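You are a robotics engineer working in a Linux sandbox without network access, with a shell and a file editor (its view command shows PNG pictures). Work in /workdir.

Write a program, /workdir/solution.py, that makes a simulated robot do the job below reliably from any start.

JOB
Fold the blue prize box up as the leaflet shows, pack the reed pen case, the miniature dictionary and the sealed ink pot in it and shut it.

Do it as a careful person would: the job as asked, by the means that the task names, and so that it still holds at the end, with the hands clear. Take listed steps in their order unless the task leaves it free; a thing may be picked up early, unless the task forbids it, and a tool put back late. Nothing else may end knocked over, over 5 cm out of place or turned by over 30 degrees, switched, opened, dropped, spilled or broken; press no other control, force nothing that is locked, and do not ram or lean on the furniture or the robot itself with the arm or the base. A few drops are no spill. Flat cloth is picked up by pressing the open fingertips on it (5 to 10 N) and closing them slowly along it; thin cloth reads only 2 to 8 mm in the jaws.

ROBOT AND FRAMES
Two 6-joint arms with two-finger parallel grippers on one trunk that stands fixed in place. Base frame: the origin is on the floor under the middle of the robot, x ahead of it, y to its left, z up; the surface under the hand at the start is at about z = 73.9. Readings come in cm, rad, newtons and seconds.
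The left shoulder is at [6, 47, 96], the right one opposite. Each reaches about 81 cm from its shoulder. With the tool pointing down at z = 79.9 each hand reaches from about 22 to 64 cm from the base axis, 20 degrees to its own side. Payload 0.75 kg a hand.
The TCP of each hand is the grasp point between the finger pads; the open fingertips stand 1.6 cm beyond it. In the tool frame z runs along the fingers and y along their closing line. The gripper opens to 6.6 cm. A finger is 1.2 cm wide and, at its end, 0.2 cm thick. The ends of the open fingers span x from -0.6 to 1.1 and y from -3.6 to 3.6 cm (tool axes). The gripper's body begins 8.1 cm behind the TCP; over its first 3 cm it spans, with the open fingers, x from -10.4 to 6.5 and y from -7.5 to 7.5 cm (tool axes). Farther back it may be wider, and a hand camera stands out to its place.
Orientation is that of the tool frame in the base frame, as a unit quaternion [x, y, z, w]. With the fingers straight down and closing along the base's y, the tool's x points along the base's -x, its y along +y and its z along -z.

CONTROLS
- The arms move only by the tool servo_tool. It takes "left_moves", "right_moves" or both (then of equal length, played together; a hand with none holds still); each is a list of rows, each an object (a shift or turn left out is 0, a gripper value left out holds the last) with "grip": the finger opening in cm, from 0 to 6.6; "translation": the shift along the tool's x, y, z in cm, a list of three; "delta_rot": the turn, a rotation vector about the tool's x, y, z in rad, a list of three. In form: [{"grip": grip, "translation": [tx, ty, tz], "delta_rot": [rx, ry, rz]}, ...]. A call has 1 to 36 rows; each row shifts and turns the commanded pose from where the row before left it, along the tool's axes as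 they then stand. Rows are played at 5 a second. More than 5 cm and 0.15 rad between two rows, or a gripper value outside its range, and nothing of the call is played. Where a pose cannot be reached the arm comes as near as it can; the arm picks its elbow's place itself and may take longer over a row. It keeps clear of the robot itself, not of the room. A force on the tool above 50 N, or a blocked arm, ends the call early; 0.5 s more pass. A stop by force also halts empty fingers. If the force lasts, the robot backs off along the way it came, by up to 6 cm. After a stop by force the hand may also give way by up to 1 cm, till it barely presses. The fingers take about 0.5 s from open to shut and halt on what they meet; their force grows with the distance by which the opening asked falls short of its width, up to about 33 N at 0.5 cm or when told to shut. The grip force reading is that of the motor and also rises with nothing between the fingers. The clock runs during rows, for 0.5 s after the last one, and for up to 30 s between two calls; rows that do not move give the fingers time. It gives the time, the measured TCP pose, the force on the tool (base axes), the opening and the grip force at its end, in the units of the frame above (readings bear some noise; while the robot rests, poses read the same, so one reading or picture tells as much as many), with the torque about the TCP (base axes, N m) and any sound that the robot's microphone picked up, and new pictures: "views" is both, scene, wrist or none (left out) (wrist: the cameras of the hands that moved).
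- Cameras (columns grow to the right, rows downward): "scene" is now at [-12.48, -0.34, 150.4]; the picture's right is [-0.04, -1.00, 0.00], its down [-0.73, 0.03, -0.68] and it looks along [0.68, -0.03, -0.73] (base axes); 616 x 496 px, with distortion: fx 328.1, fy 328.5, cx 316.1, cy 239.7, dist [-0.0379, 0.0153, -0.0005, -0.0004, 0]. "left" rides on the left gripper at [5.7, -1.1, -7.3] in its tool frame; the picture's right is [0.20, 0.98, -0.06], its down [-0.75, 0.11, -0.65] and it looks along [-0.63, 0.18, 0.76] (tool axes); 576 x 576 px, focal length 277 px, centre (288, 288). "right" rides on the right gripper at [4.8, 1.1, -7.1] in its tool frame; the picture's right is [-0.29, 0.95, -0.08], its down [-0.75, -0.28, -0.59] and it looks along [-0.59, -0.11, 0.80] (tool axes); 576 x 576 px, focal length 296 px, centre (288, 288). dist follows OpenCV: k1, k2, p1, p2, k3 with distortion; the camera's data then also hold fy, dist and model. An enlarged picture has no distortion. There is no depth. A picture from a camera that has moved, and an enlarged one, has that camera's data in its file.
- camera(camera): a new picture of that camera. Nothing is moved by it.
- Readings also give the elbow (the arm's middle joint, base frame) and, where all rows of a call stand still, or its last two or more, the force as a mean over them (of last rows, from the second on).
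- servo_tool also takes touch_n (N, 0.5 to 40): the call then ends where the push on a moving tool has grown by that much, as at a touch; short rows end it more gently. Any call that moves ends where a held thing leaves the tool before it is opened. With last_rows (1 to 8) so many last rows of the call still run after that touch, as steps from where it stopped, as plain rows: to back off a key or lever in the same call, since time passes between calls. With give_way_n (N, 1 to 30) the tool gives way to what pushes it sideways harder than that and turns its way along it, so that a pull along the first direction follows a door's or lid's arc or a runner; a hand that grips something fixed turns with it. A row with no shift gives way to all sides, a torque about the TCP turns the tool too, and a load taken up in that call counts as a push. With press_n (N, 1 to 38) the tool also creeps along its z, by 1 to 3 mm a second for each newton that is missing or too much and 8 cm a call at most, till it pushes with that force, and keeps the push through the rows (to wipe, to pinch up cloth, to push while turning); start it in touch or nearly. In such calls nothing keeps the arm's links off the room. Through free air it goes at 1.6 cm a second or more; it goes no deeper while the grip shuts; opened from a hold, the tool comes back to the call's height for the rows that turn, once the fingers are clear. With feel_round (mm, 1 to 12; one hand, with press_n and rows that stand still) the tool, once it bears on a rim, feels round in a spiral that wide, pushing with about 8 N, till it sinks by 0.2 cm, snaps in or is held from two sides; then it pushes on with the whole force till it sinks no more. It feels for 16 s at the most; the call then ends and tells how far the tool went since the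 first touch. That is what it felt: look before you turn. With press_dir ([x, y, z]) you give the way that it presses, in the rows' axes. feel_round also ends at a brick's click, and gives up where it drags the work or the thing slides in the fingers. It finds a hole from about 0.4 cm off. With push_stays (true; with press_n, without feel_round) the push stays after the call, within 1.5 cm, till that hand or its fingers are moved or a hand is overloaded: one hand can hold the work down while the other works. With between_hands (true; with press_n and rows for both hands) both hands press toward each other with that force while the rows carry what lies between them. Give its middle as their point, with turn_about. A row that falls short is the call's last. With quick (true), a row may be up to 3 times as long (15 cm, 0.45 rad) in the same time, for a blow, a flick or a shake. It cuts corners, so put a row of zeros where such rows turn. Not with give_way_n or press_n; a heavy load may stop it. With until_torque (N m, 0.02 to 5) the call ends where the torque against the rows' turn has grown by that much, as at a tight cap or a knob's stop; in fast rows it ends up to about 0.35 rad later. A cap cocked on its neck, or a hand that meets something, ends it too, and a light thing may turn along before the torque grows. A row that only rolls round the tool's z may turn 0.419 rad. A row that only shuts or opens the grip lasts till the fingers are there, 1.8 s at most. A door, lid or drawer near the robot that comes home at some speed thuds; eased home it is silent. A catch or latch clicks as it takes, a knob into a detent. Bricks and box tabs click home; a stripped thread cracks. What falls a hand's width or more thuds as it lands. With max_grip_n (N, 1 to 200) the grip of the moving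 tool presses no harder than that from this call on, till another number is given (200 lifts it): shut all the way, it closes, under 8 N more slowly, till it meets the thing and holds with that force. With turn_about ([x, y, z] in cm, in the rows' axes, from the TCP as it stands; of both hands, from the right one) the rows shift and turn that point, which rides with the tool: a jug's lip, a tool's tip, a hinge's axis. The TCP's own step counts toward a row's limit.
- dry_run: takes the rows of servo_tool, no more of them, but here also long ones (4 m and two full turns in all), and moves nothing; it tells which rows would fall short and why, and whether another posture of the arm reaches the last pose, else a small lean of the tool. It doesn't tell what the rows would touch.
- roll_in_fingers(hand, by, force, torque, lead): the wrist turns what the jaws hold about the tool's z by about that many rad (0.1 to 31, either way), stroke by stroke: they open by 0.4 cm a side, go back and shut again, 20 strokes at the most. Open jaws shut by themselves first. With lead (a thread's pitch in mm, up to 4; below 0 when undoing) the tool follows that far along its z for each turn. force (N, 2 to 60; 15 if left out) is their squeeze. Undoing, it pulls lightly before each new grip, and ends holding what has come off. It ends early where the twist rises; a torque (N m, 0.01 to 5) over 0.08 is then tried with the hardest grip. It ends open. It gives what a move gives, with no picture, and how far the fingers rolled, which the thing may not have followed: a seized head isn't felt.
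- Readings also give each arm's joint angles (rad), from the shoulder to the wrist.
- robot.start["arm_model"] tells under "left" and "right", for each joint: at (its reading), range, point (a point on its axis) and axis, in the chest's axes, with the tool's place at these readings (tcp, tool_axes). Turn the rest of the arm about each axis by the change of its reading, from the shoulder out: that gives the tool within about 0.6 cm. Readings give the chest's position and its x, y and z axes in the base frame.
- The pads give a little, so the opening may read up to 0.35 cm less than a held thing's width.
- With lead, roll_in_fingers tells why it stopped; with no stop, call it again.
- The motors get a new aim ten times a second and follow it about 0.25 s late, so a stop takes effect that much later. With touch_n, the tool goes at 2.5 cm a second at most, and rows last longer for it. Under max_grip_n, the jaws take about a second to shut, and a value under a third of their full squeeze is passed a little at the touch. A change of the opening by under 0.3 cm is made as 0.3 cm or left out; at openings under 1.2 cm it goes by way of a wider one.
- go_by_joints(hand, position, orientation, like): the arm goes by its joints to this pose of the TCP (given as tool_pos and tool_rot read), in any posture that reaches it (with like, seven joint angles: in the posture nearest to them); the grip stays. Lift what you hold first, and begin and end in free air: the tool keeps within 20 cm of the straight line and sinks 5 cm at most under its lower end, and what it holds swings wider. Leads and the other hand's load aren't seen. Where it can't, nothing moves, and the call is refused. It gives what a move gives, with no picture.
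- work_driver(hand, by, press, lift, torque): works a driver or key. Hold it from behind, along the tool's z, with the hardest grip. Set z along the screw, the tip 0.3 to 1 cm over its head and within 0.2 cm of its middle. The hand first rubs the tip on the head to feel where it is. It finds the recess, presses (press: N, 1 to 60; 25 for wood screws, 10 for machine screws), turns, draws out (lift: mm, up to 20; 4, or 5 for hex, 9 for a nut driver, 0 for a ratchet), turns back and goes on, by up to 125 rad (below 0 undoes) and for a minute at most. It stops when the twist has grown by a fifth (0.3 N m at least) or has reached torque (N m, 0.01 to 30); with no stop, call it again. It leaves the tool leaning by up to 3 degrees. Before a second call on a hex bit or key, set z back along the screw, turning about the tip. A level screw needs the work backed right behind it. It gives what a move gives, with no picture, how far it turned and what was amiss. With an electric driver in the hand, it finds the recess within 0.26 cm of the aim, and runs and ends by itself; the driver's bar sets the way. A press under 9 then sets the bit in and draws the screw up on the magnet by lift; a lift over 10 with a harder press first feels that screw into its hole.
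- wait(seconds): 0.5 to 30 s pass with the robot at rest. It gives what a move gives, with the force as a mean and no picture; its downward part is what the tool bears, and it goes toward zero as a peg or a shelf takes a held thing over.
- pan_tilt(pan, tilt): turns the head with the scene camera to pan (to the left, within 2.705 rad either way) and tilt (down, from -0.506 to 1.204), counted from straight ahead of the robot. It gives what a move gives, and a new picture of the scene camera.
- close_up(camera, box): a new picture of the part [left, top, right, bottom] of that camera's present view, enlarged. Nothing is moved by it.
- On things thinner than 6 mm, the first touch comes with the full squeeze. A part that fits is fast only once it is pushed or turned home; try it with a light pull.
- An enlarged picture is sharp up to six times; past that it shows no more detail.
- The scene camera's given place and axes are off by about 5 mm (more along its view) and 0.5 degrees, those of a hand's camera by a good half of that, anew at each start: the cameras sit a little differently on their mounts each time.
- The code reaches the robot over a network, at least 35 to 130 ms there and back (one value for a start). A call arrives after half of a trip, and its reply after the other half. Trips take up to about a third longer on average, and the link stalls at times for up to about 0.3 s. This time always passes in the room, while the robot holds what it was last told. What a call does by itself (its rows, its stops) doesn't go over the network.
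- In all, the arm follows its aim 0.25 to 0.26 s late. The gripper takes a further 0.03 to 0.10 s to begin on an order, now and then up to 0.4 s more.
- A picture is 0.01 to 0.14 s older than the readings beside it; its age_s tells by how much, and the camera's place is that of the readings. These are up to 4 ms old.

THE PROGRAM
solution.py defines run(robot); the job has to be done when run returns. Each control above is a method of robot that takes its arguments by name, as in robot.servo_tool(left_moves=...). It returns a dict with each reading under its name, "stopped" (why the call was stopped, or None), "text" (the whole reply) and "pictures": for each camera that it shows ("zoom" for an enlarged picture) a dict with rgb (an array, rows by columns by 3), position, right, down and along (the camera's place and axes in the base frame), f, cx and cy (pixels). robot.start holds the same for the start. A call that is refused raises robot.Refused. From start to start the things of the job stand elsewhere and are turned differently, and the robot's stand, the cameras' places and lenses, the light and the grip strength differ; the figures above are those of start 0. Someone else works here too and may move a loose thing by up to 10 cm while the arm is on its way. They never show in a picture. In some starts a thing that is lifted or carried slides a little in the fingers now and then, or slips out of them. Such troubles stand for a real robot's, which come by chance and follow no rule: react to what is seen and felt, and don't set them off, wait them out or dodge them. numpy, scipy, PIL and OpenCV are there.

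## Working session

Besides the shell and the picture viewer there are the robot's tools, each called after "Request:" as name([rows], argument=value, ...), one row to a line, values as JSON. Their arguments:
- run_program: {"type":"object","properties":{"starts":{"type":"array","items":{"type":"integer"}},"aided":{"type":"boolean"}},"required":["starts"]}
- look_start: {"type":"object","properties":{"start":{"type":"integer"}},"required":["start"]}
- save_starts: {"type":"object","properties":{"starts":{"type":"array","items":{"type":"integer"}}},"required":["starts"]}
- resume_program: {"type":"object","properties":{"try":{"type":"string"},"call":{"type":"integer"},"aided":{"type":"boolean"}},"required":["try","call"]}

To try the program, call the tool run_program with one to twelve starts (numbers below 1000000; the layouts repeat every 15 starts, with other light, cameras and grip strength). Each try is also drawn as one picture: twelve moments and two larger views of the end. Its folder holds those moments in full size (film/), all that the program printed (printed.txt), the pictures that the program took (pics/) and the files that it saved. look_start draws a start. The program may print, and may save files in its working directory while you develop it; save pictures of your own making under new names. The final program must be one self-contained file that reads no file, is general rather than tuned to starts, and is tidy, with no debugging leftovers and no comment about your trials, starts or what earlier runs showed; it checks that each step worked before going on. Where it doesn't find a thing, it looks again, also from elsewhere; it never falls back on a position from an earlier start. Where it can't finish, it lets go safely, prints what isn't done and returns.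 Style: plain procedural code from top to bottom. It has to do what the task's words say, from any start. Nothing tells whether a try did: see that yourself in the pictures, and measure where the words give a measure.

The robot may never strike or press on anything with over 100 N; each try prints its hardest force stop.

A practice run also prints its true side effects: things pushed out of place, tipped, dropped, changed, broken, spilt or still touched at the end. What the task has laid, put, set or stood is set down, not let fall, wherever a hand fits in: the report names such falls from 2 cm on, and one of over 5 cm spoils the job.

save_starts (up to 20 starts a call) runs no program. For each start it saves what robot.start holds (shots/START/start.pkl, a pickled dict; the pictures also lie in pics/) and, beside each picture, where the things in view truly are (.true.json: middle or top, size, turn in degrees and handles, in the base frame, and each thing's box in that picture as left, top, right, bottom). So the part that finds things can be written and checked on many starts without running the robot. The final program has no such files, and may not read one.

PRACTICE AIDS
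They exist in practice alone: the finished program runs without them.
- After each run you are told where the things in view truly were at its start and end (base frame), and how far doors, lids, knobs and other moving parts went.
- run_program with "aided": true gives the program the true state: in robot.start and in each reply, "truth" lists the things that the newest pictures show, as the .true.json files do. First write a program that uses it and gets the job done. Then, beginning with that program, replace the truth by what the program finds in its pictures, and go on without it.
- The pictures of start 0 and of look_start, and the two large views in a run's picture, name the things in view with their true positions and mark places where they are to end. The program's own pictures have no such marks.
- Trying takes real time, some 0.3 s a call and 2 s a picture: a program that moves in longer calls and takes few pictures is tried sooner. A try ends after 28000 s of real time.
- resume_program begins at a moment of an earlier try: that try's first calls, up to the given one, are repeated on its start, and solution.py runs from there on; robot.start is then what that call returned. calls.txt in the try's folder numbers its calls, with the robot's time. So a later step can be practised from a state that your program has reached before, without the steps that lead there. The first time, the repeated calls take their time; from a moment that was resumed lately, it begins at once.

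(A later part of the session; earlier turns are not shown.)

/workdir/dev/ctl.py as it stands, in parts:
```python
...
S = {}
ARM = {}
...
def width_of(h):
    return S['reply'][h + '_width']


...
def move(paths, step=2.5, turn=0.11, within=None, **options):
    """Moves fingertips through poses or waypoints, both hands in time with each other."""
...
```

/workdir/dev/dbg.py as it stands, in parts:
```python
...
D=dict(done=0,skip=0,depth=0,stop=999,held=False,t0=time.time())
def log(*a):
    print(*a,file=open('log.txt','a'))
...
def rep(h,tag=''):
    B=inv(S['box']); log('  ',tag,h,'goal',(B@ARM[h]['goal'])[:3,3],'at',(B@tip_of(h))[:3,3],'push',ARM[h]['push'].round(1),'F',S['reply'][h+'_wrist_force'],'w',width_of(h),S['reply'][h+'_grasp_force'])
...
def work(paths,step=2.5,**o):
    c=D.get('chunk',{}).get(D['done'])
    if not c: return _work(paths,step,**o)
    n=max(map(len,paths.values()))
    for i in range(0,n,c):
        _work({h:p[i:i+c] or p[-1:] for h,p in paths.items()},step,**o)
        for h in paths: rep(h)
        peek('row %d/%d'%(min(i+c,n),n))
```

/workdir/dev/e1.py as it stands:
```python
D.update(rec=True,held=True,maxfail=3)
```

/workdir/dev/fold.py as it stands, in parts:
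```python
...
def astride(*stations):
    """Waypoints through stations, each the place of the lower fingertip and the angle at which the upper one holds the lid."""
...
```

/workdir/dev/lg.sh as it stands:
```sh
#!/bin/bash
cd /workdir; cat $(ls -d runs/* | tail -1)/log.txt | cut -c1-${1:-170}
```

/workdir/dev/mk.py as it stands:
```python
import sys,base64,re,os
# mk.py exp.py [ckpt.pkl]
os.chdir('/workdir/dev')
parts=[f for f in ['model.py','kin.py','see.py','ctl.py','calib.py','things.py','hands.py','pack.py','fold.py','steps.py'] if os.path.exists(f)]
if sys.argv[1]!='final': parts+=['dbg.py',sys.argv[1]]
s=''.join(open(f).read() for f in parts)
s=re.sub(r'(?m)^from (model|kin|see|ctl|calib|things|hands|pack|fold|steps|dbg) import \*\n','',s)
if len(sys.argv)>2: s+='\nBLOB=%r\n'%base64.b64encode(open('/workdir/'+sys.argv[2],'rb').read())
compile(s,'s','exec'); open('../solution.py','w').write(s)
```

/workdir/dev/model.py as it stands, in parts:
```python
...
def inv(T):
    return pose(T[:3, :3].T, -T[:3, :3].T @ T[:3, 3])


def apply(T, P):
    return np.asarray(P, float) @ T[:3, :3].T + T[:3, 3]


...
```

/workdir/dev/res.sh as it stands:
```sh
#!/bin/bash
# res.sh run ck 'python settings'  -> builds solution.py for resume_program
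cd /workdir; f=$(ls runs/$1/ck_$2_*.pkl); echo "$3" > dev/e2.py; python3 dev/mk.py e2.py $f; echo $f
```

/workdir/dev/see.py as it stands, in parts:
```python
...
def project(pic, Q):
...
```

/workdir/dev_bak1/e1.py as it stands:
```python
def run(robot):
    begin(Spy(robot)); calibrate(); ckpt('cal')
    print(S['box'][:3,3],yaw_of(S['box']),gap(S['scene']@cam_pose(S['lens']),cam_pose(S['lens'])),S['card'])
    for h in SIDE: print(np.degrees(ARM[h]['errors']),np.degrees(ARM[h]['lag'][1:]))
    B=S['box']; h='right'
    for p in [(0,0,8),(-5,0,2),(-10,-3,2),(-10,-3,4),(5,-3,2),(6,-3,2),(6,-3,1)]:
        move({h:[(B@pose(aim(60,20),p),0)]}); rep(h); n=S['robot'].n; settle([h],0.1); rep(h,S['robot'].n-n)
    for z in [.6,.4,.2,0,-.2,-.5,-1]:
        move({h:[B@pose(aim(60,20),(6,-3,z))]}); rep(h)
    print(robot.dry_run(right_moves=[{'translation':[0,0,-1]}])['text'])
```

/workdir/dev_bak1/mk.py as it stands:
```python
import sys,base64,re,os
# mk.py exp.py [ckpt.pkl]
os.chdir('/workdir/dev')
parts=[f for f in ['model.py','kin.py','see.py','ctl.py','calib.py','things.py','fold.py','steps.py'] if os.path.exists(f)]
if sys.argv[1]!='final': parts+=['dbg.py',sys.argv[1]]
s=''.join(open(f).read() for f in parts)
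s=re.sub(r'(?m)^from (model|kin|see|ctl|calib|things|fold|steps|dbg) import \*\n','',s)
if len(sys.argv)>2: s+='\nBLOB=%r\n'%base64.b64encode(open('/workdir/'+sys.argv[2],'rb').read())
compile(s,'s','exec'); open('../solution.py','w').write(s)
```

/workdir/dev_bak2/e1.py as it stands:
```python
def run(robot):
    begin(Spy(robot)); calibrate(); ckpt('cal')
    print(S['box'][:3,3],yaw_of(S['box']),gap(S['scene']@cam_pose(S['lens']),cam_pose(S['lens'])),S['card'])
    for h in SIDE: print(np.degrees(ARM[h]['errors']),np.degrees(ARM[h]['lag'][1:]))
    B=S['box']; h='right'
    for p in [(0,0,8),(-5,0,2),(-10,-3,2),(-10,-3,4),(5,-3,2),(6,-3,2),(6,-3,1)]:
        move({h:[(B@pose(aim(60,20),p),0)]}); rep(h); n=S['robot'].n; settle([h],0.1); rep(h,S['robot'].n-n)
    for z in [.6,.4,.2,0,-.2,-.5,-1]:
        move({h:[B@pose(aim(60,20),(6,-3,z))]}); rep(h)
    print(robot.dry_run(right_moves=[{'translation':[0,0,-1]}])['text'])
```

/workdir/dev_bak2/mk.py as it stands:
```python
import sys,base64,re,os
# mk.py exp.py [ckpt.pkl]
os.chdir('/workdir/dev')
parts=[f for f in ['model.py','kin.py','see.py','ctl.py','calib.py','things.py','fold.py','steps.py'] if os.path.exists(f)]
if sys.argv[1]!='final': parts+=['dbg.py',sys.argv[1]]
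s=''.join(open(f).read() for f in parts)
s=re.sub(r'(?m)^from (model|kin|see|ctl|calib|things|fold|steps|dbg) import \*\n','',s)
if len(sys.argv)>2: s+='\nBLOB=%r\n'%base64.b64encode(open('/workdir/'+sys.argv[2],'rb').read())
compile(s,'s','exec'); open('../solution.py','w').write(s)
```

```bash
cd /workdir
echo "D.update(rec=True,held=True,maxfail=6)" > dev/e1.py; python3 dev/mk.py e1.py; df -h . | tail -1; du -sh runs
```

```text
/dev/vda        252G  2.7G   79G   4% /
1.2G	runs
```

Request:
run_program(starts=[16,17,18,19,23,29], aided=true)

```text
start 16: the program ran to its end; ended at 480 s after 241 calls; force stops 2, the hardest at 52 N; side effects: prize front is still touched; prize left back ear is still touched; picture: runs/053_start16/film.png
truly, at the start (base frame, cm): blue prize box middle [43.0, -15.3, 74.6], turned -11.0 degrees; reed pen case middle [52.8, 30.1, 75.5], turned -13.0 degrees; blue prize box inside top [43.1, -15.1, 74.7], turned -11.0 degrees; miniature dictionary middle [60.3, -39.3, 75.7], turned -96.0 degrees; sealed ink pot middle [45.2, -38.2, 76.1], turned -104.0 degrees; blue prize box inner wall middle [40.4, -28.8, 74.6], turned to 0.0 degrees (shut 90.0, open 0.0); blue prize box wall top middle [40.8, -26.4, 74.6], turned to -0.0 degrees (shut 90.0, open 0.0); blue prize box front wall middle [41.3, -24.0, 74.6], turned to -0.0 degrees (shut 90.0, open 0.0); blue prize box right front ear middle [51.9, -26.3, 74.6], turned to -0.0 degrees (shut 90.0, open 0.0); blue prize box left front ear middle [30.7, -22.1, 74.6], turned to -0.0 degrees (shut 90.0, open 0.0); blue prize box left back ear middle [34.2, -4.6, 74.6], turned to 0.0 degrees (shut 90.0, open 0.0); blue prize box left lid wing middle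 [36.8, 3.7, 74.6], turned to 0.0 degrees (shut 90.0, open 0.0); blue prize box left side middle [32.4, -13.2, 74.6], turned to 0.0 degrees (shut 90.0, open 0.0); blue prize box right side middle [53.7, -17.4, 74.6], turned to 0.0 degrees (shut 90.0, open 0.0); blue prize box back wall middle [44.8, -6.6, 74.6], turned to -0.0 degrees (shut 90.0, open 0.0); blue prize box lid middle [46.4, 1.5, 74.6], turned to -0.0 degrees (shut 90.0, open 0.0)
truly, at the end (base frame, cm): blue prize box middle [41.6, -8.1, 74.6], turned -1.0 degrees; reed pen case middle [52.8, 30.1, 75.5], turned -13.0 degrees; blue prize box inside top [41.6, -7.9, 74.7], turned -1.0 degrees; miniature dictionary middle [60.3, -39.3, 75.7], turned -96.0 degrees; sealed ink pot middle [45.2, -38.2, 76.1], turned -104.0 degrees; blue prize box wall top middle [41.4, -19.4, 74.6], turned to 0.4 degrees (shut 90.0, open 0.0); blue prize box front wall middle [41.5, -16.9, 74.6], turned to -0.0 degrees (shut 90.0, open 0.0); blue prize box inner wall middle [41.4, -21.9, 74.6], turned to -0.0 degrees (shut 90.0, open 0.0); blue prize box left back ear middle [31.6, 0.6, 76.4], turned to -22.4 degrees (shut 90.0, open 0.0); blue prize box left lid wing middle [32.0, 9.4, 74.6], turned to 0.0 degrees (shut 90.0, open 0.0); blue prize box left front ear middle [35.0, -14.4, 77.3], turned to 89.2 degrees (shut 90.0, open 0.0); blue prize box right front ear middle [47.7, -14.5, 77.0], turned to 89.0 degrees (shut 90.0, open 0.0); blue prize box back wall middle [41.7, 0.7, 74.6], turned to 0.0 degrees (shut 90.0, open 0.0); blue prize box lid middle [41.8, 9.0, 74.6], turned to -0.0 degrees (shut 90.0, open 0.0); blue prize box left side middle [32.4, -8.0, 76.7], turned to 76.0 degrees (shut 90.0, open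 0.0); blue prize box right side middle [50.5, -8.2, 76.7], turned to 83.0 degrees (shut 90.0, open 0.0)
truly, parts that move: blue prize box inner wall turns from 90 (shut) to 0 (open) degrees: 0 at the start, 0 to 0 on the way, -0 at the end; blue prize box wall top turns from 90 (shut) to 0 (open) degrees: -0 at the start, -0 to 0.4 on the way, 0.4 at the end; blue prize box front wall turns from 90 (shut) to 0 (open) degrees: -0 at the start, -0.1 to 0.2 on the way, -0 at the end; blue prize box right front ear turns from 90 (shut) to 0 (open) degrees: -0 at the start, -69.1 to 150.2 on the way, 89 at the end; blue prize box left front ear turns from 90 (shut) to 0 (open) degrees: -0 at the start, -51.7 to 150.9 on the way, 89.2 at the end; blue prize box left back ear turns from 90 (shut) to 0 (open) degrees: 0 at the start, -51.7 to 0 on the way, -22.4 at the end; blue prize box left lid wing turns from 90 (shut) to 0 (open) degrees: 0 at the start, 0 to 0 on the way, 0 at the end; blue prize box left side turns from 90 (shut) to 0 (open) degrees: 0 at the start, -3.9 to 152.5 on the way, 76 at the end
failed start_fold far 88
failed start_fold far 100
failed start_fold far 111
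failed start_fold near 153
fold ear near be: stopped in row 1 (left hand): the force on the tool passed its limit at 52 N (the readings are from after the stop); the commanded pose is now the measured one

start 17: the program ran to its end; ended at 772 s after 357 calls; force stops 0; side effects: none; picture: runs/053_start17/film.png
truly, at the start (base frame, cm): blue prize box middle [44.9, -3.7, 73.3], turned -10.0 degrees; reed pen case middle [47.9, 38.5, 74.3], turned 14.0 degrees; blue prize box inside top [44.9, -3.5, 73.5], turned -10.0 degrees; miniature dictionary middle [58.4, -27.9, 74.6], turned -91.0 degrees; sealed ink pot middle [38.2, -31.2, 74.9], turned -74.0 degrees; blue prize box inner wall middle [42.5, -17.2, 73.3], turned to 0.0 degrees (shut 90.0, open 0.0); blue prize box wall top middle [42.9, -14.8, 73.3], turned to -0.0 degrees (shut 90.0, open 0.0); blue prize box left back ear middle [35.7, 6.8, 73.3], turned to 0.0 degrees (shut 90.0, open 0.0); blue prize box left lid wing middle [38.2, 15.1, 73.3], turned to 0.0 degrees (shut 90.0, open 0.0); blue prize box front wall middle [43.3, -12.4, 73.3], turned to -0.0 degrees (shut 90.0, open 0.0); blue prize box left front ear middle [32.6, -10.7, 73.3], turned to -0.0 degrees (shut 90.0, open 0.0); blue prize box left side middle [34.2, -1.8, 73.3], turned to 0.0 degrees (shut 90.0, open 0.0); blue prize box back wall middle [46.4, 5.0, 73.3], turned to -0.0 degrees (shut 90.0, open 0.0); blue prize box lid middle [47.8, 13.2, 73.3], turned to -0.0 degrees (shut 90.0, open 0.0); blue prize box right front ear middle [53.9, -14.5, 73.3], turned to -0.0 degrees (shut 90.0, open 0.0); blue prize box lid flap middle [49.2, 20.9, 73.3], turned to 0.0 degrees (shut 90.0, open 0.0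)
truly, at the end (base frame, cm): blue prize box middle [44.0, -9.4, 73.4], turned -1.0 degrees; reed pen case middle [47.9, 38.5, 74.3], turned 14.0 degrees; blue prize box inside top [44.0, -9.2, 73.5], turned -1.0 degrees; miniature dictionary middle [51.9, -36.4, 74.6], turned -90.0 degrees; sealed ink pot middle [42.4, -37.5, 74.9], turned -91.0 degrees; blue prize box lid flap middle [44.4, 15.6, 73.4], turned to 0.1 degrees (shut 90.0, open 0.0); blue prize box wall top middle [44.0, -15.8, 77.7], turned to 84.7 degrees (shut 90.0, open 0.0); blue prize box left front ear middle [38.0, -15.7, 75.6], turned to 89.5 degrees (shut 90.0, open 0.0); blue prize box left lid wing middle [34.5, 8.1, 73.4], turned to 0.5 degrees (shut 90.0, open 0.0); blue prize box front wall middle [44.0, -16.1, 75.5], turned to 89.3 degrees (shut 90.0, open 0.0); blue prize box lid middle [44.3, 7.7, 73.3], turned to 0.0 degrees (shut 90.0, open 0.0); blue prize box inner wall middle [44.0, -15.4, 75.6], turned to 94.3 degrees (shut 90.0, open 0.0); blue prize box right front ear middle [49.9, -15.8, 75.6], turned to 89.5 degrees (shut 90.0, open 0.0); blue prize box right lid wing middle [53.9, 7.9, 74.0], turned to 22.3 degrees (shut 90.0, open 0.0); blue prize box left side middle [35.3, -9.3, 75.5], turned to 88.9 degrees (shut 90.0, open 0.0); blue prize box back wall middle [44.2, -0.6, 73.4], turned to -0.0 degrees (shut 90.0, open 0.0)
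truly, parts that move: blue prize box inner wall turns from 90 (shut) to 0 (open) degrees: 0 at the start, 0 to 122.8 on the way, 94.3 at the end; blue prize box wall top turns from 90 (shut) to 0 (open) degrees: -0 at the start, -0 to 86.5 on the way, 84.7 at the end; blue prize box left back ear turns from 90 (shut) to 0 (open) degrees: 0 at the start, -27.4 to 148.6 on the way, 86.9 at the end; blue prize box left lid wing turns from 90 (shut) to 0 (open) degrees: 0 at the start, -0.2 to 0.5 on the way, 0.5 at the end; blue prize box front wall turns from 90 (shut) to 0 (open) degrees: -0 at the start, -0.1 to 91.8 on the way, 89.3 at the end; blue prize box left front ear turns from 90 (shut) to 0 (open) degrees: -0 at the start, -27.4 to 148.4 on the way, 89.5 at the end; blue prize box left side turns from 90 (shut) to 0 (open) degrees: 0 at the start, -0.1 to 145.8 on the way, 88.9 at the end; blue prize box back wall turns from 90 (shut) to 0 (open) degrees: -0 at the start, -1 to 1.2 on the way, -0 at the end
failed start_fold near 131
failed fold_ear far_be 221
failed fold_ear far_be 232
failed start_fold near_wing 320
failed start_fold near_wing 338
failed start_fold near_wing 356

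start 18: the program ran to its end; ended at 403 s after 221 calls; force stops 4, the hardest at 50 N; side effects: prize is still touched; prize left front ear is still touched; picture: runs/053_start18/film.png
truly, at the start (base frame, cm): blue prize box middle [44.5, -13.6, 74.5], turned 8.0 degrees; reed pen case middle [46.8, 25.6, 75.5], turned 26.0 degrees; blue prize box inside top [44.4, -13.4, 74.7], turned 8.0 degrees; miniature dictionary middle [60.0, -43.0, 75.7], turned -70.0 degrees; sealed ink pot middle [43.0, -34.9, 76.1], turned -120.0 degrees; blue prize box left front ear middle [35.1, -24.1, 74.5], turned to -0.0 degrees (shut 90.0, open 0.0); blue prize box inner wall middle [46.4, -27.2, 74.5], turned to 0.0 degrees (shut 90.0, open 0.0); blue prize box wall top middle [46.1, -24.8, 74.5], turned to -0.0 degrees (shut 90.0, open 0.0); blue prize box front wall middle [45.7, -22.4, 74.5], turned to -0.0 degrees (shut 90.0, open 0.0); blue prize box left lid wing middle [32.3, 2.2, 74.5], turned to 0.0 degrees (shut 90.0, open 0.0); blue prize box left side middle [33.8, -15.2, 74.5], turned to 0.0 degrees (shut 90.0, open 0.0); blue prize box left back ear middle [32.5, -6.5, 74.5], turned to 0.0 degrees (shut 90.0, open 0.0); blue prize box lid middle [42.0, 3.3, 74.5], turned to -0.0 degrees (shut 90.0, open 0.0); blue prize box back wall middle [43.2, -4.9, 74.5], turned to -0.0 degrees (shut 90.0, open 0.0); blue prize box lid flap middle [40.9, 11.1, 74.5], turned to 0.0 degrees (shut 90.0, open 0.0); blue prize box right front ear middle [56.4, -21.0, 74.5], turned to -0.0 degrees (shut 90.0, open 0.0)
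truly, at the end (base frame, cm): blue prize box middle [42.0, -4.5, 74.5], turned -4.0 degrees; reed pen case middle [47.0, 31.3, 75.5], turned 1.0 degrees; blue prize box inside top [42.0, -4.3, 74.7], turned -4.0 degrees; miniature dictionary middle [60.0, -43.0, 75.7], turned -70.0 degrees; sealed ink pot middle [43.0, -36.9, 76.1], turned -179.0 degrees; blue prize box back wall middle [42.7, 4.3, 74.5], turned to 0.0 degrees (shut 90.0, open 0.0); blue prize box left front ear middle [31.1, -12.4, 76.4], turned to -26.2 degrees (shut 90.0, open 0.0); blue prize box right back ear middle [51.8, 3.5, 76.6], turned to -7.8 degrees (shut 90.0, open 0.0); blue prize box wall top middle [41.1, -15.7, 74.5], turned to -0.0 degrees (shut 90.0, open 0.0); blue prize box front wall middle [41.3, -13.3, 74.5], turned to 0.1 degrees (shut 90.0, open 0.0); blue prize box inner wall middle [40.9, -18.2, 74.5], turned to -0.0 degrees (shut 90.0, open 0.0); blue prize box left back ear middle [32.2, 4.7, 76.4], turned to -34.7 degrees (shut 90.0, open 0.0); blue prize box left side middle [32.9, -3.7, 76.6], turned to 79.0 degrees (shut 90.0, open 0.0); blue prize box right side middle [50.8, -5.1, 76.7], turned to 84.5 degrees (shut 90.0, open 0.0); blue prize box lid middle [43.3, 12.6, 74.5], turned to -0.1 degrees (shut 90.0, open 0.0); blue prize box left lid wing middle [33.6, 13.7, 74.5], turned to 0.0 degrees (shut 90.0, open 0.0)
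truly, parts that move: blue prize box left front ear turns from 90 (shut) to 0 (open) degrees: -0 at the start, -65.9 to 0.6 on the way, -26.2 at the end; blue prize box inner wall turns from 90 (shut) to 0 (open) degrees: 0 at the start, 0 to 0 on the way, -0 at the end; blue prize box wall top turns from 90 (shut) to 0 (open) degrees: -0 at the start, -0 to -0 on the way, -0 at the end; blue prize box front wall turns from 90 (shut) to 0 (open) degrees: -0 at the start, -0 to 0.1 on the way, 0.1 at the end; blue prize box left lid wing turns from 90 (shut) to 0 (open) degrees: 0 at the start, 0 to 0 on the way, 0 at the end; blue prize box left side turns from 90 (shut) to 0 (open) degrees: 0 at the start, -4.3 to 156.8 on the way, 79 at the end; blue prize box left back ear turns from 90 (shut) to 0 (open) degrees: 0 at the start, -65.9 to 0 on the way, -34.7 at the end; blue prize box lid turns from 90 (shut) to 0 (open) degrees: -0 at the start, -0.3 to -0 on the way, -0.1 at the end
failed start_fold near 127
failed fold_wall near 157
fold ear near fe: stopped in row 1 (right hand): the force on the tool passed its limit at 50 N (the readings are from after the stop); the commanded pose is now the measured one
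fold ear near fe: stopped in row 1 (right hand): the force on the tool passed its limit at 50 N (the readings are from after the stop); the commanded pose is now the measured one
fold ear near fe: stopped in row 1 (right hand): the force on the tool passed its limit at 50 N (the readings are from after the stop); the commanded pose is now the measured one

start 19: the program ran to its end; ended at 321 s after 173 calls; force stops 0; side effects: none; picture: runs/053_start19/film.png
truly, at the start (base frame, cm): blue prize box middle [43.6, -11.6, 74.1], turned 26.0 degrees; reed pen case middle [57.6, 34.8, 75.0], turned 16.0 degrees; blue prize box inside top [43.5, -11.5, 74.2], turned 26.0 degrees; miniature dictionary middle [52.2, -32.3, 75.3], turned -94.0 degrees; sealed ink pot middle [42.1, -37.6, 75.4], turned -116.0 degrees; blue prize box inner wall middle [49.6, -24.0, 74.1], turned to 0.0 degrees (shut 90.0, open 0.0); blue prize box wall top middle [48.5, -21.8, 74.1], turned to -0.0 degrees (shut 90.0, open 0.0); blue prize box left front ear middle [37.8, -24.5, 74.1], turned to -0.0 degrees (shut 90.0, open 0.0); blue prize box front wall middle [47.4, -19.6, 74.1], turned to -0.0 degrees (shut 90.0, open 0.0); blue prize box left side middle [33.9, -16.4, 74.1], turned to 0.0 degrees (shut 90.0, open 0.0); blue prize box left lid wing middle [27.2, -0.2, 74.1], turned to 0.0 degrees (shut 90.0, open 0.0); blue prize box right front ear middle [57.3, -15.1, 74.1], turned to -0.0 degrees (shut 90.0, open 0.0); blue prize box lid middle [36.2, 3.8, 74.1], turned to -0.0 degrees (shut 90.0, open 0.0); blue prize box lid flap middle [32.7, 10.8, 74.1], turned to 0.0 degrees (shut 90.0, open 0.0); blue prize box left back ear middle [30.1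, -8.5, 74.1], turned to 0.0 degrees (shut 90.0, open 0.0); blue prize box back wall middle [39.8, -3.7, 74.1], turned to -0.0 degrees (shut 90.0, open 0.0)
truly, at the end (base frame, cm): blue prize box middle [37.9, -9.9, 74.1], turned -1.0 degrees; reed pen case middle [57.6, 34.8, 75.0], turned 16.0 degrees; blue prize box inside top [37.9, -9.7, 74.2], turned -1.0 degrees; miniature dictionary middle [53.2, -36.3, 75.3], turned -90.0 degrees; sealed ink pot middle [42.1, -37.6, 75.4], turned -116.0 degrees; blue prize box lid flap middle [38.2, 15.1, 74.1], turned to 0.0 degrees (shut 90.0, open 0.0); blue prize box inner wall middle [37.7, -23.6, 74.1], turned to -0.0 degrees (shut 90.0, open 0.0); blue prize box wall top middle [37.8, -21.2, 74.1], turned to -0.0 degrees (shut 90.0, open 0.0); blue prize box front wall middle [37.8, -18.7, 74.1], turned to 0.0 degrees (shut 90.0, open 0.0); blue prize box lid middle [38.1, 7.3, 74.1], turned to 0.0 degrees (shut 90.0, open 0.0); blue prize box left front ear middle [27.0, -18.8, 74.1], turned to 0.0 degrees (shut 90.0, open 0.0); blue prize box left lid wing middle [28.3, 7.6, 74.1], turned to 0.0 degrees (shut 90.0, open 0.0); blue prize box right lid wing middle [47.9, 7.4, 74.1], turned to 0.0 degrees (shut 90.0, open 0.0); blue prize box right front ear middle [48.6, -19.0, 74.1], turned to 0.0 degrees (shut 90.0, open 0.0); blue prize box back wall middle [38.0, -1.0, 74.1], turned to -0.0 degrees (shut 90.0, open 0.0); blue prize box left side middle [27.1, -9.7, 74.1], turned to 0.0 degrees (shut 90.0, open 0.0)
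truly, parts that move: blue prize box inner wall turns from 90 (shut) to 0 (open) degrees: 0 at the start, 0 to 0 on the way, -0 at the end; blue prize box wall top turns from 90 (shut) to 0 (open) degrees: -0 at the start, -0 to -0 on the way, -0 at the end; blue prize box left front ear turns from 90 (shut) to 0 (open) degrees: -0 at the start, -0 to -0 on the way, 0 at the end; blue prize box front wall turns from 90 (shut) to 0 (open) degrees: -0 at the start, -0 to 0.1 on the way, 0 at the end; blue prize box left side turns from 90 (shut) to 0 (open) degrees: 0 at the start, 0 to 0 on the way, 0 at the end; blue prize box left lid wing turns from 90 (shut) to 0 (open) degrees: 0 at the start, 0 to 0 on the way, 0 at the end; blue prize box right front ear turns from 90 (shut) to 0 (open) degrees: -0 at the start, -0 to -0 on the way, 0 at the end; blue prize box lid turns from 90 (shut) to 0 (open) degrees: -0 at the start, -0 to -0 on the way, 0 at the end
failed slide_blank  65
failed start_fold far 115
failed start_fold far 129
failed start_fold far 141
failed start_fold far 162
failed start_fold far 172

start 23: the program ran to its end; ended at 408 s after 208 calls; force stops 0; side effects: none; picture: runs/053_start23/film.png
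truly, at the start (base frame, cm): blue prize box middle [47.6, -10.0, 73.1], turned 17.0 degrees; reed pen case middle [47.5, 34.0, 74.1], turned -17.0 degrees; blue prize box inside top [47.5, -9.8, 73.3], turned 17.0 degrees; miniature dictionary middle [66.7, -18.4, 74.4], turned -54.0 degrees; sealed ink pot middle [54.6, -28.8, 74.6], turned -79.0 degrees; blue prize box left front ear middle [39.8, -21.7, 73.1], turned to -0.0 degrees (shut 90.0, open 0.0); blue prize box left side middle [37.2, -13.1, 73.1], turned to 0.0 degrees (shut 90.0, open 0.0); blue prize box front wall middle [50.1, -18.4, 73.1], turned to -0.0 degrees (shut 90.0, open 0.0); blue prize box wall top middle [50.8, -20.8, 73.1], turned to -0.0 degrees (shut 90.0, open 0.0); blue prize box left back ear middle [34.7, -4.6, 73.1], turned to 0.0 degrees (shut 90.0, open 0.0); blue prize box inner wall middle [51.5, -23.2, 73.1], turned to 0.0 degrees (shut 90.0, open 0.0); blue prize box lid flap middle [40.5, 14.0, 73.1], turned to 0.0 degrees (shut 90.0, open 0.0); blue prize box back wall middle [45.1, -1.5, 73.1], turned to -0.0 degrees (shut 90.0, open 0.0); blue prize box left lid wing middle [33.2, 3.9, 73.1], turned to 0.0 degrees (shut 90.0, open 0.0); blue prize box lid middle [42.7, 6.4, 73.1], turned to -0.0 degrees (shut 90.0, open 0.0); blue prize box right front ear middle [60.5, -15.6, 73.1], turned to -0.0 degrees (shut 90.0, open 0.0)
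truly, at the end (base frame, cm): blue prize box middle [44.4, -8.4, 73.2], turned 2.0 degrees; reed pen case middle [47.5, 34.0, 74.1], turned -17.0 degrees; blue prize box inside top [44.4, -8.2, 73.3], turned 2.0 degrees; miniature dictionary middle [52.2, -36.7, 74.4], turned -91.0 degrees; sealed ink pot middle [42.3, -37.4, 74.6], turned -91.0 degrees; blue prize box lid flap middle [43.4, 16.6, 73.2], turned to 0.0 degrees (shut 90.0, open 0.0); blue prize box inner wall middle [45.0, -22.2, 73.2], turned to -0.0 degrees (shut 90.0, open 0.0); blue prize box left lid wing middle [33.9, 8.6, 73.2], turned to 0.1 degrees (shut 90.0, open 0.0); blue prize box wall top middle [44.9, -19.7, 73.2], turned to -0.0 degrees (shut 90.0, open 0.0); blue prize box lid middle [43.7, 8.7, 73.2], turned to 0.0 degrees (shut 90.0, open 0.0); blue prize box left front ear middle [34.0, -17.9, 73.4], turned to 1.2 degrees (shut 90.0, open 0.0); blue prize box front wall middle [44.8, -17.2, 73.2], turned to 0.4 degrees (shut 90.0, open 0.0); blue prize box right lid wing middle [53.5, 9.4, 73.2], turned to 0.0 degrees (shut 90.0, open 0.0); blue prize box back wall middle [44.0, 0.4, 73.2], turned to -0.0 degrees (shut 90.0, open 0.0); blue prize box left back ear middle [33.3, -0.1, 73.4], turned to 0.2 degrees (shut 90.0, open 0.0); blue prize box right front ear middle [55.5, -17.0, 73.8], turned to -0.0 degrees (shut 90.0, open 0.0)
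truly, parts that move: blue prize box left front ear turns from 90 (shut) to 0 (open) degrees: -0 at the start, -0 to 1.3 on the way, 1.2 at the end; blue prize box left side turns from 90 (shut) to 0 (open) degrees: 0 at the start, -5.7 to 6.5 on the way, 6.5 at the end; blue prize box front wall turns from 90 (shut) to 0 (open) degrees: -0 at the start, -0 to 0.6 on the way, 0.4 at the end; blue prize box wall top turns from 90 (shut) to 0 (open) degrees: -0 at the start, -0 to -0 on the way, -0 at the end; blue prize box left back ear turns from 90 (shut) to 0 (open) degrees: 0 at the start, 0 to 0.2 on the way, 0.2 at the end; blue prize box inner wall turns from 90 (shut) to 0 (open) degrees: 0 at the start, 0 to 0 on the way, -0 at the end; blue prize box lid flap turns from 90 (shut) to 0 (open) degrees: 0 at the start, 0 to 0 on the way, 0 at the end; blue prize box back wall turns from 90 (shut) to 0 (open) degrees: -0 at the start, -0.7 to -0 on the way, -0 at the end
failed slide_blank  84
failed start_fold far 134
failed start_fold far 144
failed start_fold near 177
failed start_fold near 189
failed start_fold near 207

start 29: the program ran to its end; ended at 403 s after 211 calls; force stops 1, the hardest at 54 N; side effects: prize is still touched; picture: runs/053_start29/film.png
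truly, at the start (base frame, cm): blue prize box middle [45.2, 6.4, 73.2], turned 16.0 degrees; reed pen case middle [38.4, 48.3, 74.2], turned -32.0 degrees; blue prize box inside top [45.2, 6.5, 73.4], turned 16.0 degrees; miniature dictionary middle [61.3, -4.9, 74.4], turned -68.0 degrees; sealed ink pot middle [40.0, -21.0, 74.9], turned -70.0 degrees; blue prize box left front ear middle [37.3, -5.3, 73.2], turned to -0.0 degrees (shut 90.0, open 0.0); blue prize box left side middle [34.8, 3.4, 73.2], turned to 0.0 degrees (shut 90.0, open 0.0); blue prize box front wall middle [47.6, -2.1, 73.2], turned to -0.0 degrees (shut 90.0, open 0.0); blue prize box wall top middle [48.3, -4.5, 73.2], turned to -0.0 degrees (shut 90.0, open 0.0); blue prize box inner wall middle [49.0, -6.9, 73.2], turned to 0.0 degrees (shut 90.0, open 0.0); blue prize box lid flap middle [38.4, 30.4, 73.2], turned to 0.0 degrees (shut 90.0, open 0.0); blue prize box lid middle [40.5, 22.8, 73.2], turned to -0.0 degrees (shut 90.0, open 0.0); blue prize box left back ear middle [32.4, 11.8, 73.2], turned to 0.0 degrees (shut 90.0, open 0.0); blue prize box left lid wing middle [31.0, 20.4, 73.2], turned to 0.0 degrees (shut 90.0, open 0.0); blue prize box right lid wing middle [49.9, 25.8, 73.2], turned to 0.0 degrees (shut 90.0, open 0.0); blue prize box back wall middle [42.8, 14.9, 73.2], turned to -0.0 degrees (shut 90.0, open 0.0)
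truly, at the end (base frame, cm): blue prize box middle [42.3, -7.6, 73.2], turned 1.0 degrees; reed pen case middle [38.4, 48.3, 74.2], turned -32.0 degrees; blue prize box inside top [42.3, -7.5, 73.4], turned 1.0 degrees; miniature dictionary middle [51.3, -35.8, 74.4], turned -91.0 degrees; sealed ink pot middle [41.6, -37.2, 74.9], turned -90.0 degrees; blue prize box back wall middle [42.2, 1.2, 73.3], turned to 0.1 degrees (shut 90.0, open 0.0); blue prize box left back ear middle [32.3, 0.5, 75.5], turned to -34.8 degrees (shut 90.0, open 0.0); blue prize box left side middle [33.8, -7.8, 75.4], turned to 92.7 degrees (shut 90.0, open 0.0); blue prize box right back ear middle [52.9, 1.3, 73.7], turned to 0.0 degrees (shut 90.0, open 0.0); blue prize box lid middle [42.1, 9.5, 73.3], turned to -0.1 degrees (shut 90.0, open 0.0); blue prize box right side middle [53.1, -7.5, 73.7], turned to 13.2 degrees (shut 90.0, open 0.0); blue prize box inner wall middle [42.5, -21.4, 73.3], turned to -0.0 degrees (shut 90.0, open 0.0); blue prize box front wall middle [42.5, -16.5, 73.3], turned to -0.0 degrees (shut 90.0, open 0.0); blue prize box left lid wing middle [32.3, 9.6, 73.3], turned to 0.0 degrees (shut 90.0, open 0.0); blue prize box right lid wing middle [51.9, 9.9, 73.3], turned to 0.0 degrees (shut 90.0, open 0.0); blue prize box wall top middle [42.5, -18.9, 73.3], turned to -0.0 degrees (shut 90.0, open 0.0)
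truly, parts that move: blue prize box left front ear turns from 90 (shut) to 0 (open) degrees: -0 at the start, -67.7 to 1 on the way, -34.7 at the end; blue prize box left side turns from 90 (shut) to 0 (open) degrees: 0 at the start, -0.1 to 156.6 on the way, 92.7 at the end; blue prize box front wall turns from 90 (shut) to 0 (open) degrees: -0 at the start, -0 to 0.1 on the way, -0 at the end; blue prize box wall top turns from 90 (shut) to 0 (open) degrees: -0 at the start, -0 to -0 on the way, -0 at the end; blue prize box inner wall turns from 90 (shut) to 0 (open) degrees: 0 at the start, 0 to 0 on the way, -0 at the end; blue prize box lid flap turns from 90 (shut) to 0 (open) degrees: 0 at the start, 0 to 0 on the way, 0 at the end; blue prize box lid turns from 90 (shut) to 0 (open) degrees: -0 at the start, -0.1 to -0 on the way, -0.1 at the end; blue prize box left back ear turns from 90 (shut) to 0 (open) degrees: 0 at the start, -67.7 to 0.1 on the way, -34.8 at the end
failed start_fold far 130
failed start_fold near 159
start fold near: stopped in row 1 (right hand): the force on the tool passed its limit at 54 N (the readings are from after the stop); the commanded pose is now the measured one
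failed fold_wall near 190
failed fold_wall near 200
failed fold_wall near 210
```

```bash
cd /workdir && cat > dev/sm.py <<'E'
import sys,re,glob
# sm.py RUN[_startN] first last : compact log, one line per attempt
a,b=(int(v) for v in (sys.argv[2:4] or (1,99)))
for d in sorted(glob.glob('/workdir/runs/%s*'%sys.argv[1])):
    print('#####',d.split('/')[-1]); out=[]; n=0
    for l in open(d+'/log.txt'):
        l=l.strip()
        if l.startswith('=='):
            n=int(l.split()[1]); l=re.sub(r' t\d+ real \d+','',l[3:]); out.append([n,re.sub(' +',' ',l)]); continue
        m=re.match(r'look #(\d+!*) d(\S+) s(\S+) \((.*?)\)(.*)',l)
        if m:
            l=' '.join(v for v in ['!'*m[1].count('!'),'d'+m[2] if float(m[2])>.35 else '','s'+m[3] if float(m[3])<.6 else '',m[5].strip()] if v)
        l=re.sub(r'(held|failed) #\d+ (.*?) *\[.*',r'(\2)',l)
        l=re.sub(r'THING (\w+) .* -> ',r'\1->',l)
        l=re.sub(r'see #\d+ (\w)\w+ (\w+) (\[.*?\]).*?(err.*|$)',r'\1\3\4',l)
        if re.match(r'\w\[\d+\]err \[ ?-?0\.[0-3]? +-?0\.[0-3]? ?\] -?[0-4]$',l): l=''
        m=re.match(r'insist \w+ goal \[(.*?)\] at \[(.*?)\] push \[(.*?)\] F (\[.*?\])',l)
        if m:
            g,t,p=([float(v) for v in m[i].split()] for i in (1,2,3)); l='ins e(%s) p%.0f'%(' '.join('%.1f'%(y-x) for x,y in zip(g,t)),sum(v*v for v in p)**.5)
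        l=re.sub(r'\(the readings.*|the force on the tool passed its limit at|; the commanded.*','',l)
        if l and not l.startswith('ERROR') or 'stopped' not in l and l: out[-1].append(re.sub(' +',' ',l))
    for o in out:
        if a<=o[0]<=b and len(o)>2: print(' | '.join(o[1:]))
E
python3 dev/sm.py 053
```

```text
##### 053_start16
3 find_things case dictionary pot #32 | s[] | s[] | s[75]err [ 2.3 -1.1] 0 | s[] | s[137]err [0.4 0.5] -20
7 slide_blank #40 | d1.3
9 start_fold far #76 | d1.4 | FAILED start_fold far
9 start_fold far #88 | d1.3 | FAILED start_fold far
9 start_fold far #100 | d1.6 far=12 | FAILED start_fold far
9 start_fold far #111 | d1.4 | d1.6 EST far 23/12?
10 start_fold near #132 | far=23 | d1.3 | d1.6 | FAILED start_fold near
10 start_fold near #153 | d1.3 EST near 16/0?
11 fold_wall near #166 | near=16 | CHECK 178 {'hands': -0.2} | ins e(0.0 0.2 0.2) p13 | (near=152 near_be=-52 near_fe=-52) | near=90 near_be=-26 EST near_fe -26/-52?
12 fold_wall far #186 | ins e(0.2 0.1 0.3) p12 | (far=158 far_be=-69 far_fe=-69 near_fe=-26) | far=91 far_be=-33 EST far_fe -34/-69? far_be -10/-33
13 fold_ear near_fe #198 | (near=93 near_fe=151) | near=86 near_fe=89 EST far_be -10/-33
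14 fold_ear far_fe #208 | (far=88 far_fe=150) | far=83 far_fe=89 EST far_be -10/-33
15 fold_ear near_be #217 | [227 456s] stopped in row 1 (left hand): 52 N  | d0.5 near=75 EST near 86/75
15 fold_ear near_be #231 | EST near 86/75 | near_be=-23 EST far_be -10/-33 near 86/75 | EST far_be -10/-33 near 86/75 | EST far_be -10/-33 near 86/75 | [240 480s] stopped in row 1 (left hand): 50 N  | ()
##### 053_start17
3 find_things case dictionary pot #32 | s[] | s[] | s[335]err [2.1 1. ] -89 | s[]
5 make_room dictionary #38 | CHECK 41 {'right far': -1.0} | CHECK 43 {'right far': -2.0} | CHECK 45 {'right far': -3.4} | dictionary->[51.9, -36.4, 74.6] -90.0 0
6 make_room pot #52 | r[15]err [-0.4 -0. ] 1 | pot->[42.4, -37.5, 74.9] -91.0 0 | s[24, 890]err [-0.2 0.2] -0
7 slide_blank #67 | d1.1
9 start_fold far #104 | d1.4 far=17
10 start_fold near #118 | d3.2 | FAILED start_fold near
10 start_fold near #131 | d1.7 near=17
11 fold_wall near #142 | CHECK 152 {'hands': -0.2} | ins e(0.2 0.2 0.3) p15 | (near=146 near_be=-27 near_fe=-27) | d0.5 near=86 near_be=-12 EST near_fe -12/-27?
12 fold_wall far #160 | ins e(0.2 0.1 0.2) p13 | (far=146 far_be=-28 far_fe=-28 near_fe=-12) | d0.5 far=86 far_be=-12 EST far_fe -12/-28?
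13 fold_ear near_fe #172 | (near=88 near_fe=148) | near=84 near_fe=88
14 fold_ear far_fe #181 | (far=89 far_fe=149) | far=83 far_fe=88
15 fold_ear near_be #191 | (near=86 near_be=148) | near=83 near_be=87
16 fold_ear far_be #208 | CHECK 209 {'left reach': -0.5} | CHECK 216 {'left reach': -2.7} | (far=92 far_be=96 front=6) | far=85 front=-0 EST far_be 59/96? | FAILED fold_ear far_be
16 fold_ear far_be #221 | CHECK 227 {'left reach': -2.6} | (far=92 far_be=113) | d0.6 far=87 EST far_be 64/113? | FAILED fold_ear far_be
16 fold_ear far_be #232 | CHECK 234 {'left reach': -1.8} | (far=92 far_be=126) | far=85 EST far_be 75/126?
17 raise_front #239 | far_be=75 | d0.4 | d2.3 inner=17 top=4 EST inner 20/17 | (far_fe=107 front=92 inner=41 near_fe=103 top=20) | far_fe=88 front=52 inner=21 near_fe=88 top=9
18 roll_front #275 | [284 614s] heard: click, click | front=89 inner=94 near=89 near_fe=90 top=85 EST top 40/85 inner 83/94 near 82/89
19 start_fold far_wing #287 | far=89 | d0.7 | d0.9 far_wing=22
20 start_fold near_wing #309 | d3.3 | FAILED start_fold near_wing
20 start_fold near_wing #320 | d0.8 | d2.8 | FAILED start_fold near_wing
20 start_fold near_wing #338 | d0.6 | d2.8 | FAILED start_fold near_wing | ()
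##### 053_start18
3 find_things case dictionary pot #32 | s[] | s[] | s[87]err [ 2.4 -1.7] 0 | s[] | s[54, 63]err [-0.1 0.1] 1 | s[73, 592]err [-0.1 0.2] -2
4 make_room case #38 | case->[47.0, 31.3, 75.5] 1.0 0
6 make_room pot #54 | s[52, 609]err [-0.2 0.2] -5 | r[12, 155]err [-0.1 0. ] -0 | pot->[43.0, -36.9, 76.1] -179.0 0 | s[49]err [-0.4 0.4] 2
7 slide_blank #67 | d0.6
9 start_fold far #103 | d1.9 far=17
10 start_fold near #115 | d1.7 | FAILED start_fold near
10 start_fold near #127 | d2.0 near=16
11 fold_wall near #140 | CHECK 149 {'hands': -0.3} | ins e(-0.0 0.1 0.3) p12 | (near=139 near_be=-10 near_fe=-10) | d0.9 near=82 near_be=-1 EST near 56/82 near_fe -5/-10? | FAILED fold_wall near
11 fold_wall near #157 | CHECK 160 {'hands': -0.5} | ins e(0.0 0.1 0.1) p11 | (near=157 near_be=-66 near_fe=-66) | near=93 near_be=-35 EST near_fe -35/-66?
12 fold_wall far #167 | ins e(-0.0 0.1 0.1) p16 | (far=143 far_be=-21 far_fe=-21 near_fe=-35) | d0.7 far=85 far_be=-8 EST far_fe -8/-21?
13 fold_ear near_fe #179 | [181 329s] stopped in row 1 (right hand): 50 N  | d0.7 far_fe=-8 near=79 near_fe=-29 EST near 92/79
13 fold_ear near_fe #185 | EST near 92/79 | EST near 92/79 | EST near 92/79 | d0.4 EST near 92/80 | [194 353s] stopped in row 1 (right hand): 50 N  | d0.7 EST near 92/79 near_fe -35/-28
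13 fold_ear near_fe #198 | EST near 92/79 near_fe -35/-28 | EST near 92/79 near_fe -35/-28 | EST near 92/79 | EST near 92/80 | [207 378s] stopped in row 1 (right hand): 50 N  | d0.9 near_fe=-26 EST near 92/79 near_fe -35/-26
13 fold_ear near_fe #211 | EST near 92/79 near_fe -35/-26 | s0.59 EST near 92/79 near_fe -35/-26 | s0.58 EST near 92/79 | s0.59 EST near 92/79 | [220 403s] stopped in row 1 (right hand): 50 N  | ()
##### 053_start19
3 find_things case dictionary pot #32 | s[] | s[] | s[84]err [ 1.5 -0.7] 1 | s[] | s[140]err [-1.7 1. ] -7
5 make_room dictionary #38 | CHECK 52 {'right far': -0.4} | dictionary->[53.2, -36.3, 75.3] -90.0 0
7 slide_blank #58 | d4.2 | FAILED slide_blank
7 slide_blank #65 | d2.4
9 start_fold far #101 | d2.2 | FAILED start_fold far
9 start_fold far #115 | CHECK 116 {'right far': -0.7} | d1.3 | FAILED start_fold far
9 start_fold far #129 | d1.8 | FAILED start_fold far
9 start_fold far #141 | d0.5 | d1.6 | FAILED start_fold far
9 start_fold far #162 | d1.3 | FAILED start_fold far | ()
##### 053_start23
3 find_things case dictionary pot #32 | s[] | s[473]err [1.9 1.9] 90 | s[73]err [ 2.5 -0.6] 0 | s[]
5 make_room dictionary #38 | CHECK 41 {'right far': -7.8} | r[17]err [0.4 0. ] 1 | CHECK 45 {'right far': -8.8} | CHECK 50 {'right far': -10.2} | CHECK 54 {'right q5': -1.0, 'right far': -8.5} | CHECK 56 {'right q5': -4.9} | dictionary->[52.2, -36.7, 74.4] -91.0 0
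6 make_room pot #59 | CHECK 64 {'right far': -0.2} | CHECK 68 {'right far': -1.2} | CHECK 73 {'right q5': -1.1} | pot->[42.3, -37.4, 74.6] -91.0 0 | s[33, 39, 76, 373, 1023]err [-14.7 11.6] 7
7 slide_blank #76 | d2.6 | FAILED slide_blank
7 slide_blank #84 | d1.8
9 start_fold far #121 | d1.9 | FAILED start_fold far
9 start_fold far #134 | CHECK 135 {'right far': -0.3} | d1.5 far=3 | FAILED start_fold far
9 start_fold far #144 | d2.1 far=18
10 start_fold near #157 | d0.5 | d1.4 | FAILED start_fold near
10 start_fold near #177 | d2.8 | FAILED start_fold near
10 start_fold near #189 | d0.8 | d2.7 EST near 6/0? | FAILED start_fold near | ()
##### 053_start29
3 find_things case dictionary pot #32 | s[] | s[86]err [ 1.8 -0.1] 1 | s[94]err [ 1.9 -0.1] 1 | s[] | s[15, 117, 241, 338]err [ 0. -0.] -1 | s[] | s[]
5 make_room dictionary #40 | r[34]err [ 0.7 -0. ] 1 | CHECK 49 {'right low': -0.7, 'right far': -1.6} | CHECK 55 {'right low': -0.8} | dictionary->[51.3, -35.8, 74.4] -91.0 0
6 make_room pot #58 | pot->[41.6, -37.2, 74.9] -90.0 0
7 slide_blank #79 | d1.9
9 start_fold far #117 | d1.7 | FAILED start_fold far
9 start_fold far #130 | d1.6 far=13
10 start_fold near #140 | d0.8 | d2.0 | FAILED start_fold near
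10 start_fold near #159 | [166 310s] stopped in row 1 (right hand): 54 N  | d0.8 EST near 16/-0?
11 fold_wall near #170 | near=16 | CHECK 182 {'hands': -0.3} | ins e(-0.2 0.2 0.0) p11 | (near=155 near_be=-60 near_fe=-60) | d0.6 near=91 near_be=-31 EST near 56/91 near_fe -21/-60? near_be -25/-31 | FAILED fold_wall near
11 fold_wall near #190 | CHECK 192 {'hands': -0.6} | ins e(0.0 0.2 -0.0) p7 | (near=154 near_be=-60) | near=92 near_be=-33 EST near 56/92 near_fe -3/-60? near_be -27/-33 | FAILED fold_wall near
11 fold_wall near #200 | CHECK 202 {'hands': -0.6} | ins e(0.3 0.3 0.3) p8 | (near=151 near_be=-52 near_fe=-52) | near=93 near_be=-35 EST near 56/93 near_fe 4/-52? near_be -29/-35 | FAILED fold_wall near | ()
```

```bash
cd /workdir
python3 - <<'E'
s=open('dev/dbg.py').read()
s=s.replace("""        for h in paths: rep(h)
""","""        for h in paths:
            rep(h)
            if D.get('wrist'): tipshot(h,D['wrist'])
""")
s+='''def tipshot(h,s,r=55):
    p=S['robot'].start['pictures'].get(h) or dict(f=290,cx=288,cy=288)
    uv=project(dict(f=p['f'],cx=288,cy=288),apply(inv(ARM[h]['mount']),[.3,s*width_of(h)/2,1.5]))
    pic=S['robot'].close_up(camera=h,box=[int(v) for v in np.clip(np.r_[uv-r,uv+r],0,576)])['pictures']['zoom']
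    Image.fromarray(pic['rgb']).save('w_%03d.png'%S['robot'].n)
'''
open('dev/dbg.py','w').write(s)
E
dev/res.sh 053_start19 08 "D.update(held=True,maxfail=1,chunk={9:3},stop=9,wrist=-1)"
```

```text
runs/053_start19/ck_08_101.pkl
```

Request:
resume_program(try="053_start19", call=101, aided=true)

```text
start 19: the program ran to its end; ended at 193 s after 47 calls; force stops 0; side effects: none; picture: runs/054_start19/film.png
truly, at the start (base frame, cm): blue prize box middle [43.6, -11.6, 74.1], turned 26.0 degrees; reed pen case middle [57.6, 34.8, 75.0], turned 16.0 degrees; blue prize box inside top [43.5, -11.5, 74.2], turned 26.0 degrees; miniature dictionary middle [52.2, -32.3, 75.3], turned -94.0 degrees; sealed ink pot middle [42.1, -37.6, 75.4], turned -116.0 degrees; blue prize box inner wall middle [49.6, -24.0, 74.1], turned to 0.0 degrees (shut 90.0, open 0.0); blue prize box wall top middle [48.5, -21.8, 74.1], turned to -0.0 degrees (shut 90.0, open 0.0); blue prize box left front ear middle [37.8, -24.5, 74.1], turned to -0.0 degrees (shut 90.0, open 0.0); blue prize box front wall middle [47.4, -19.6, 74.1], turned to -0.0 degrees (shut 90.0, open 0.0); blue prize box left side middle [33.9, -16.4, 74.1], turned to 0.0 degrees (shut 90.0, open 0.0); blue prize box left lid wing middle [27.2, -0.2, 74.1], turned to 0.0 degrees (shut 90.0, open 0.0); blue prize box right front ear middle [57.3, -15.1, 74.1], turned to -0.0 degrees (shut 90.0, open 0.0); blue prize box lid middle [36.2, 3.8, 74.1], turned to -0.0 degrees (shut 90.0, open 0.0); blue prize box lid flap middle [32.7, 10.8, 74.1], turned to 0.0 degrees (shut 90.0, open 0.0); blue prize box left back ear middle [30.1, -8.5, 74.1], turned to 0.0 degrees (shut 90.0,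 open 0.0); blue prize box back wall middle [39.8, -3.7, 74.1], turned to -0.0 degrees (shut 90.0, open 0.0)
truly, at the end (base frame, cm): blue prize box middle [40.9, -10.4, 74.1], turned 5.0 degrees; reed pen case middle [57.6, 34.8, 75.0], turned 16.0 degrees; blue prize box inside top [40.9, -10.2, 74.2], turned 5.0 degrees; miniature dictionary middle [53.2, -36.3, 75.3], turned -90.0 degrees; sealed ink pot middle [42.1, -37.6, 75.4], turned -116.0 degrees; blue prize box inner wall middle [42.1, -24.1, 74.1], turned to -0.0 degrees (shut 90.0, open 0.0); blue prize box wall top middle [41.9, -21.6, 74.1], turned to -0.0 degrees (shut 90.0, open 0.0); blue prize box front wall middle [41.7, -19.2, 74.1], turned to 0.0 degrees (shut 90.0, open 0.0); blue prize box left front ear middle [30.9, -20.3, 74.1], turned to 0.0 degrees (shut 90.0, open 0.0); blue prize box right front ear middle [52.4, -18.4, 74.1], turned to 0.0 degrees (shut 90.0, open 0.0); blue prize box left side middle [30.1, -11.3, 74.1], turned to 0.0 degrees (shut 90.0, open 0.0); blue prize box right side middle [51.7, -9.4, 74.1], turned to 0.0 degrees (shut 90.0, open 0.0); blue prize box back wall middle [40.1, -1.6, 74.1], turned to -0.0 degrees (shut 90.0, open 0.0); blue prize box left back ear middle [29.4, -2.6, 74.1], turned to 0.0 degrees (shut 90.0, open 0.0); blue prize box right back ear middle [50.9, -0.7, 74.1], turned to 0.0 degrees (shut 90.0, open 0.0); blue prize box lid middle [39.4, 6.7, 74.1], turned to 0.0 degrees (shut 90.0, open 0.0)
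truly, parts that move: blue prize box inner wall turns from 90 (shut) to 0 (open) degrees: 0 at the start, 0 to 0 on the way, -0 at the end; blue prize box wall top turns from 90 (shut) to 0 (open) degrees: -0 at the start, -0 to -0 on the way, -0 at the end; blue prize box left front ear turns from 90 (shut) to 0 (open) degrees: -0 at the start, -0 to -0 on the way, 0 at the end; blue prize box front wall turns from 90 (shut) to 0 (open) degrees: -0 at the start, -0 to -0 on the way, 0 at the end; blue prize box left side turns from 90 (shut) to 0 (open) degrees: 0 at the start, 0 to 0 on the way, 0 at the end; blue prize box left lid wing turns from 90 (shut) to 0 (open) degrees: 0 at the start, 0 to 0 on the way, 0 at the end; blue prize box right front ear turns from 90 (shut) to 0 (open) degrees: -0 at the start, -0 to -0 on the way, 0 at the end; blue prize box lid turns from 90 (shut) to 0 (open) degrees: -0 at the start, -0 to -0 on the way, 0 at the end
failed start_fold far 147
```

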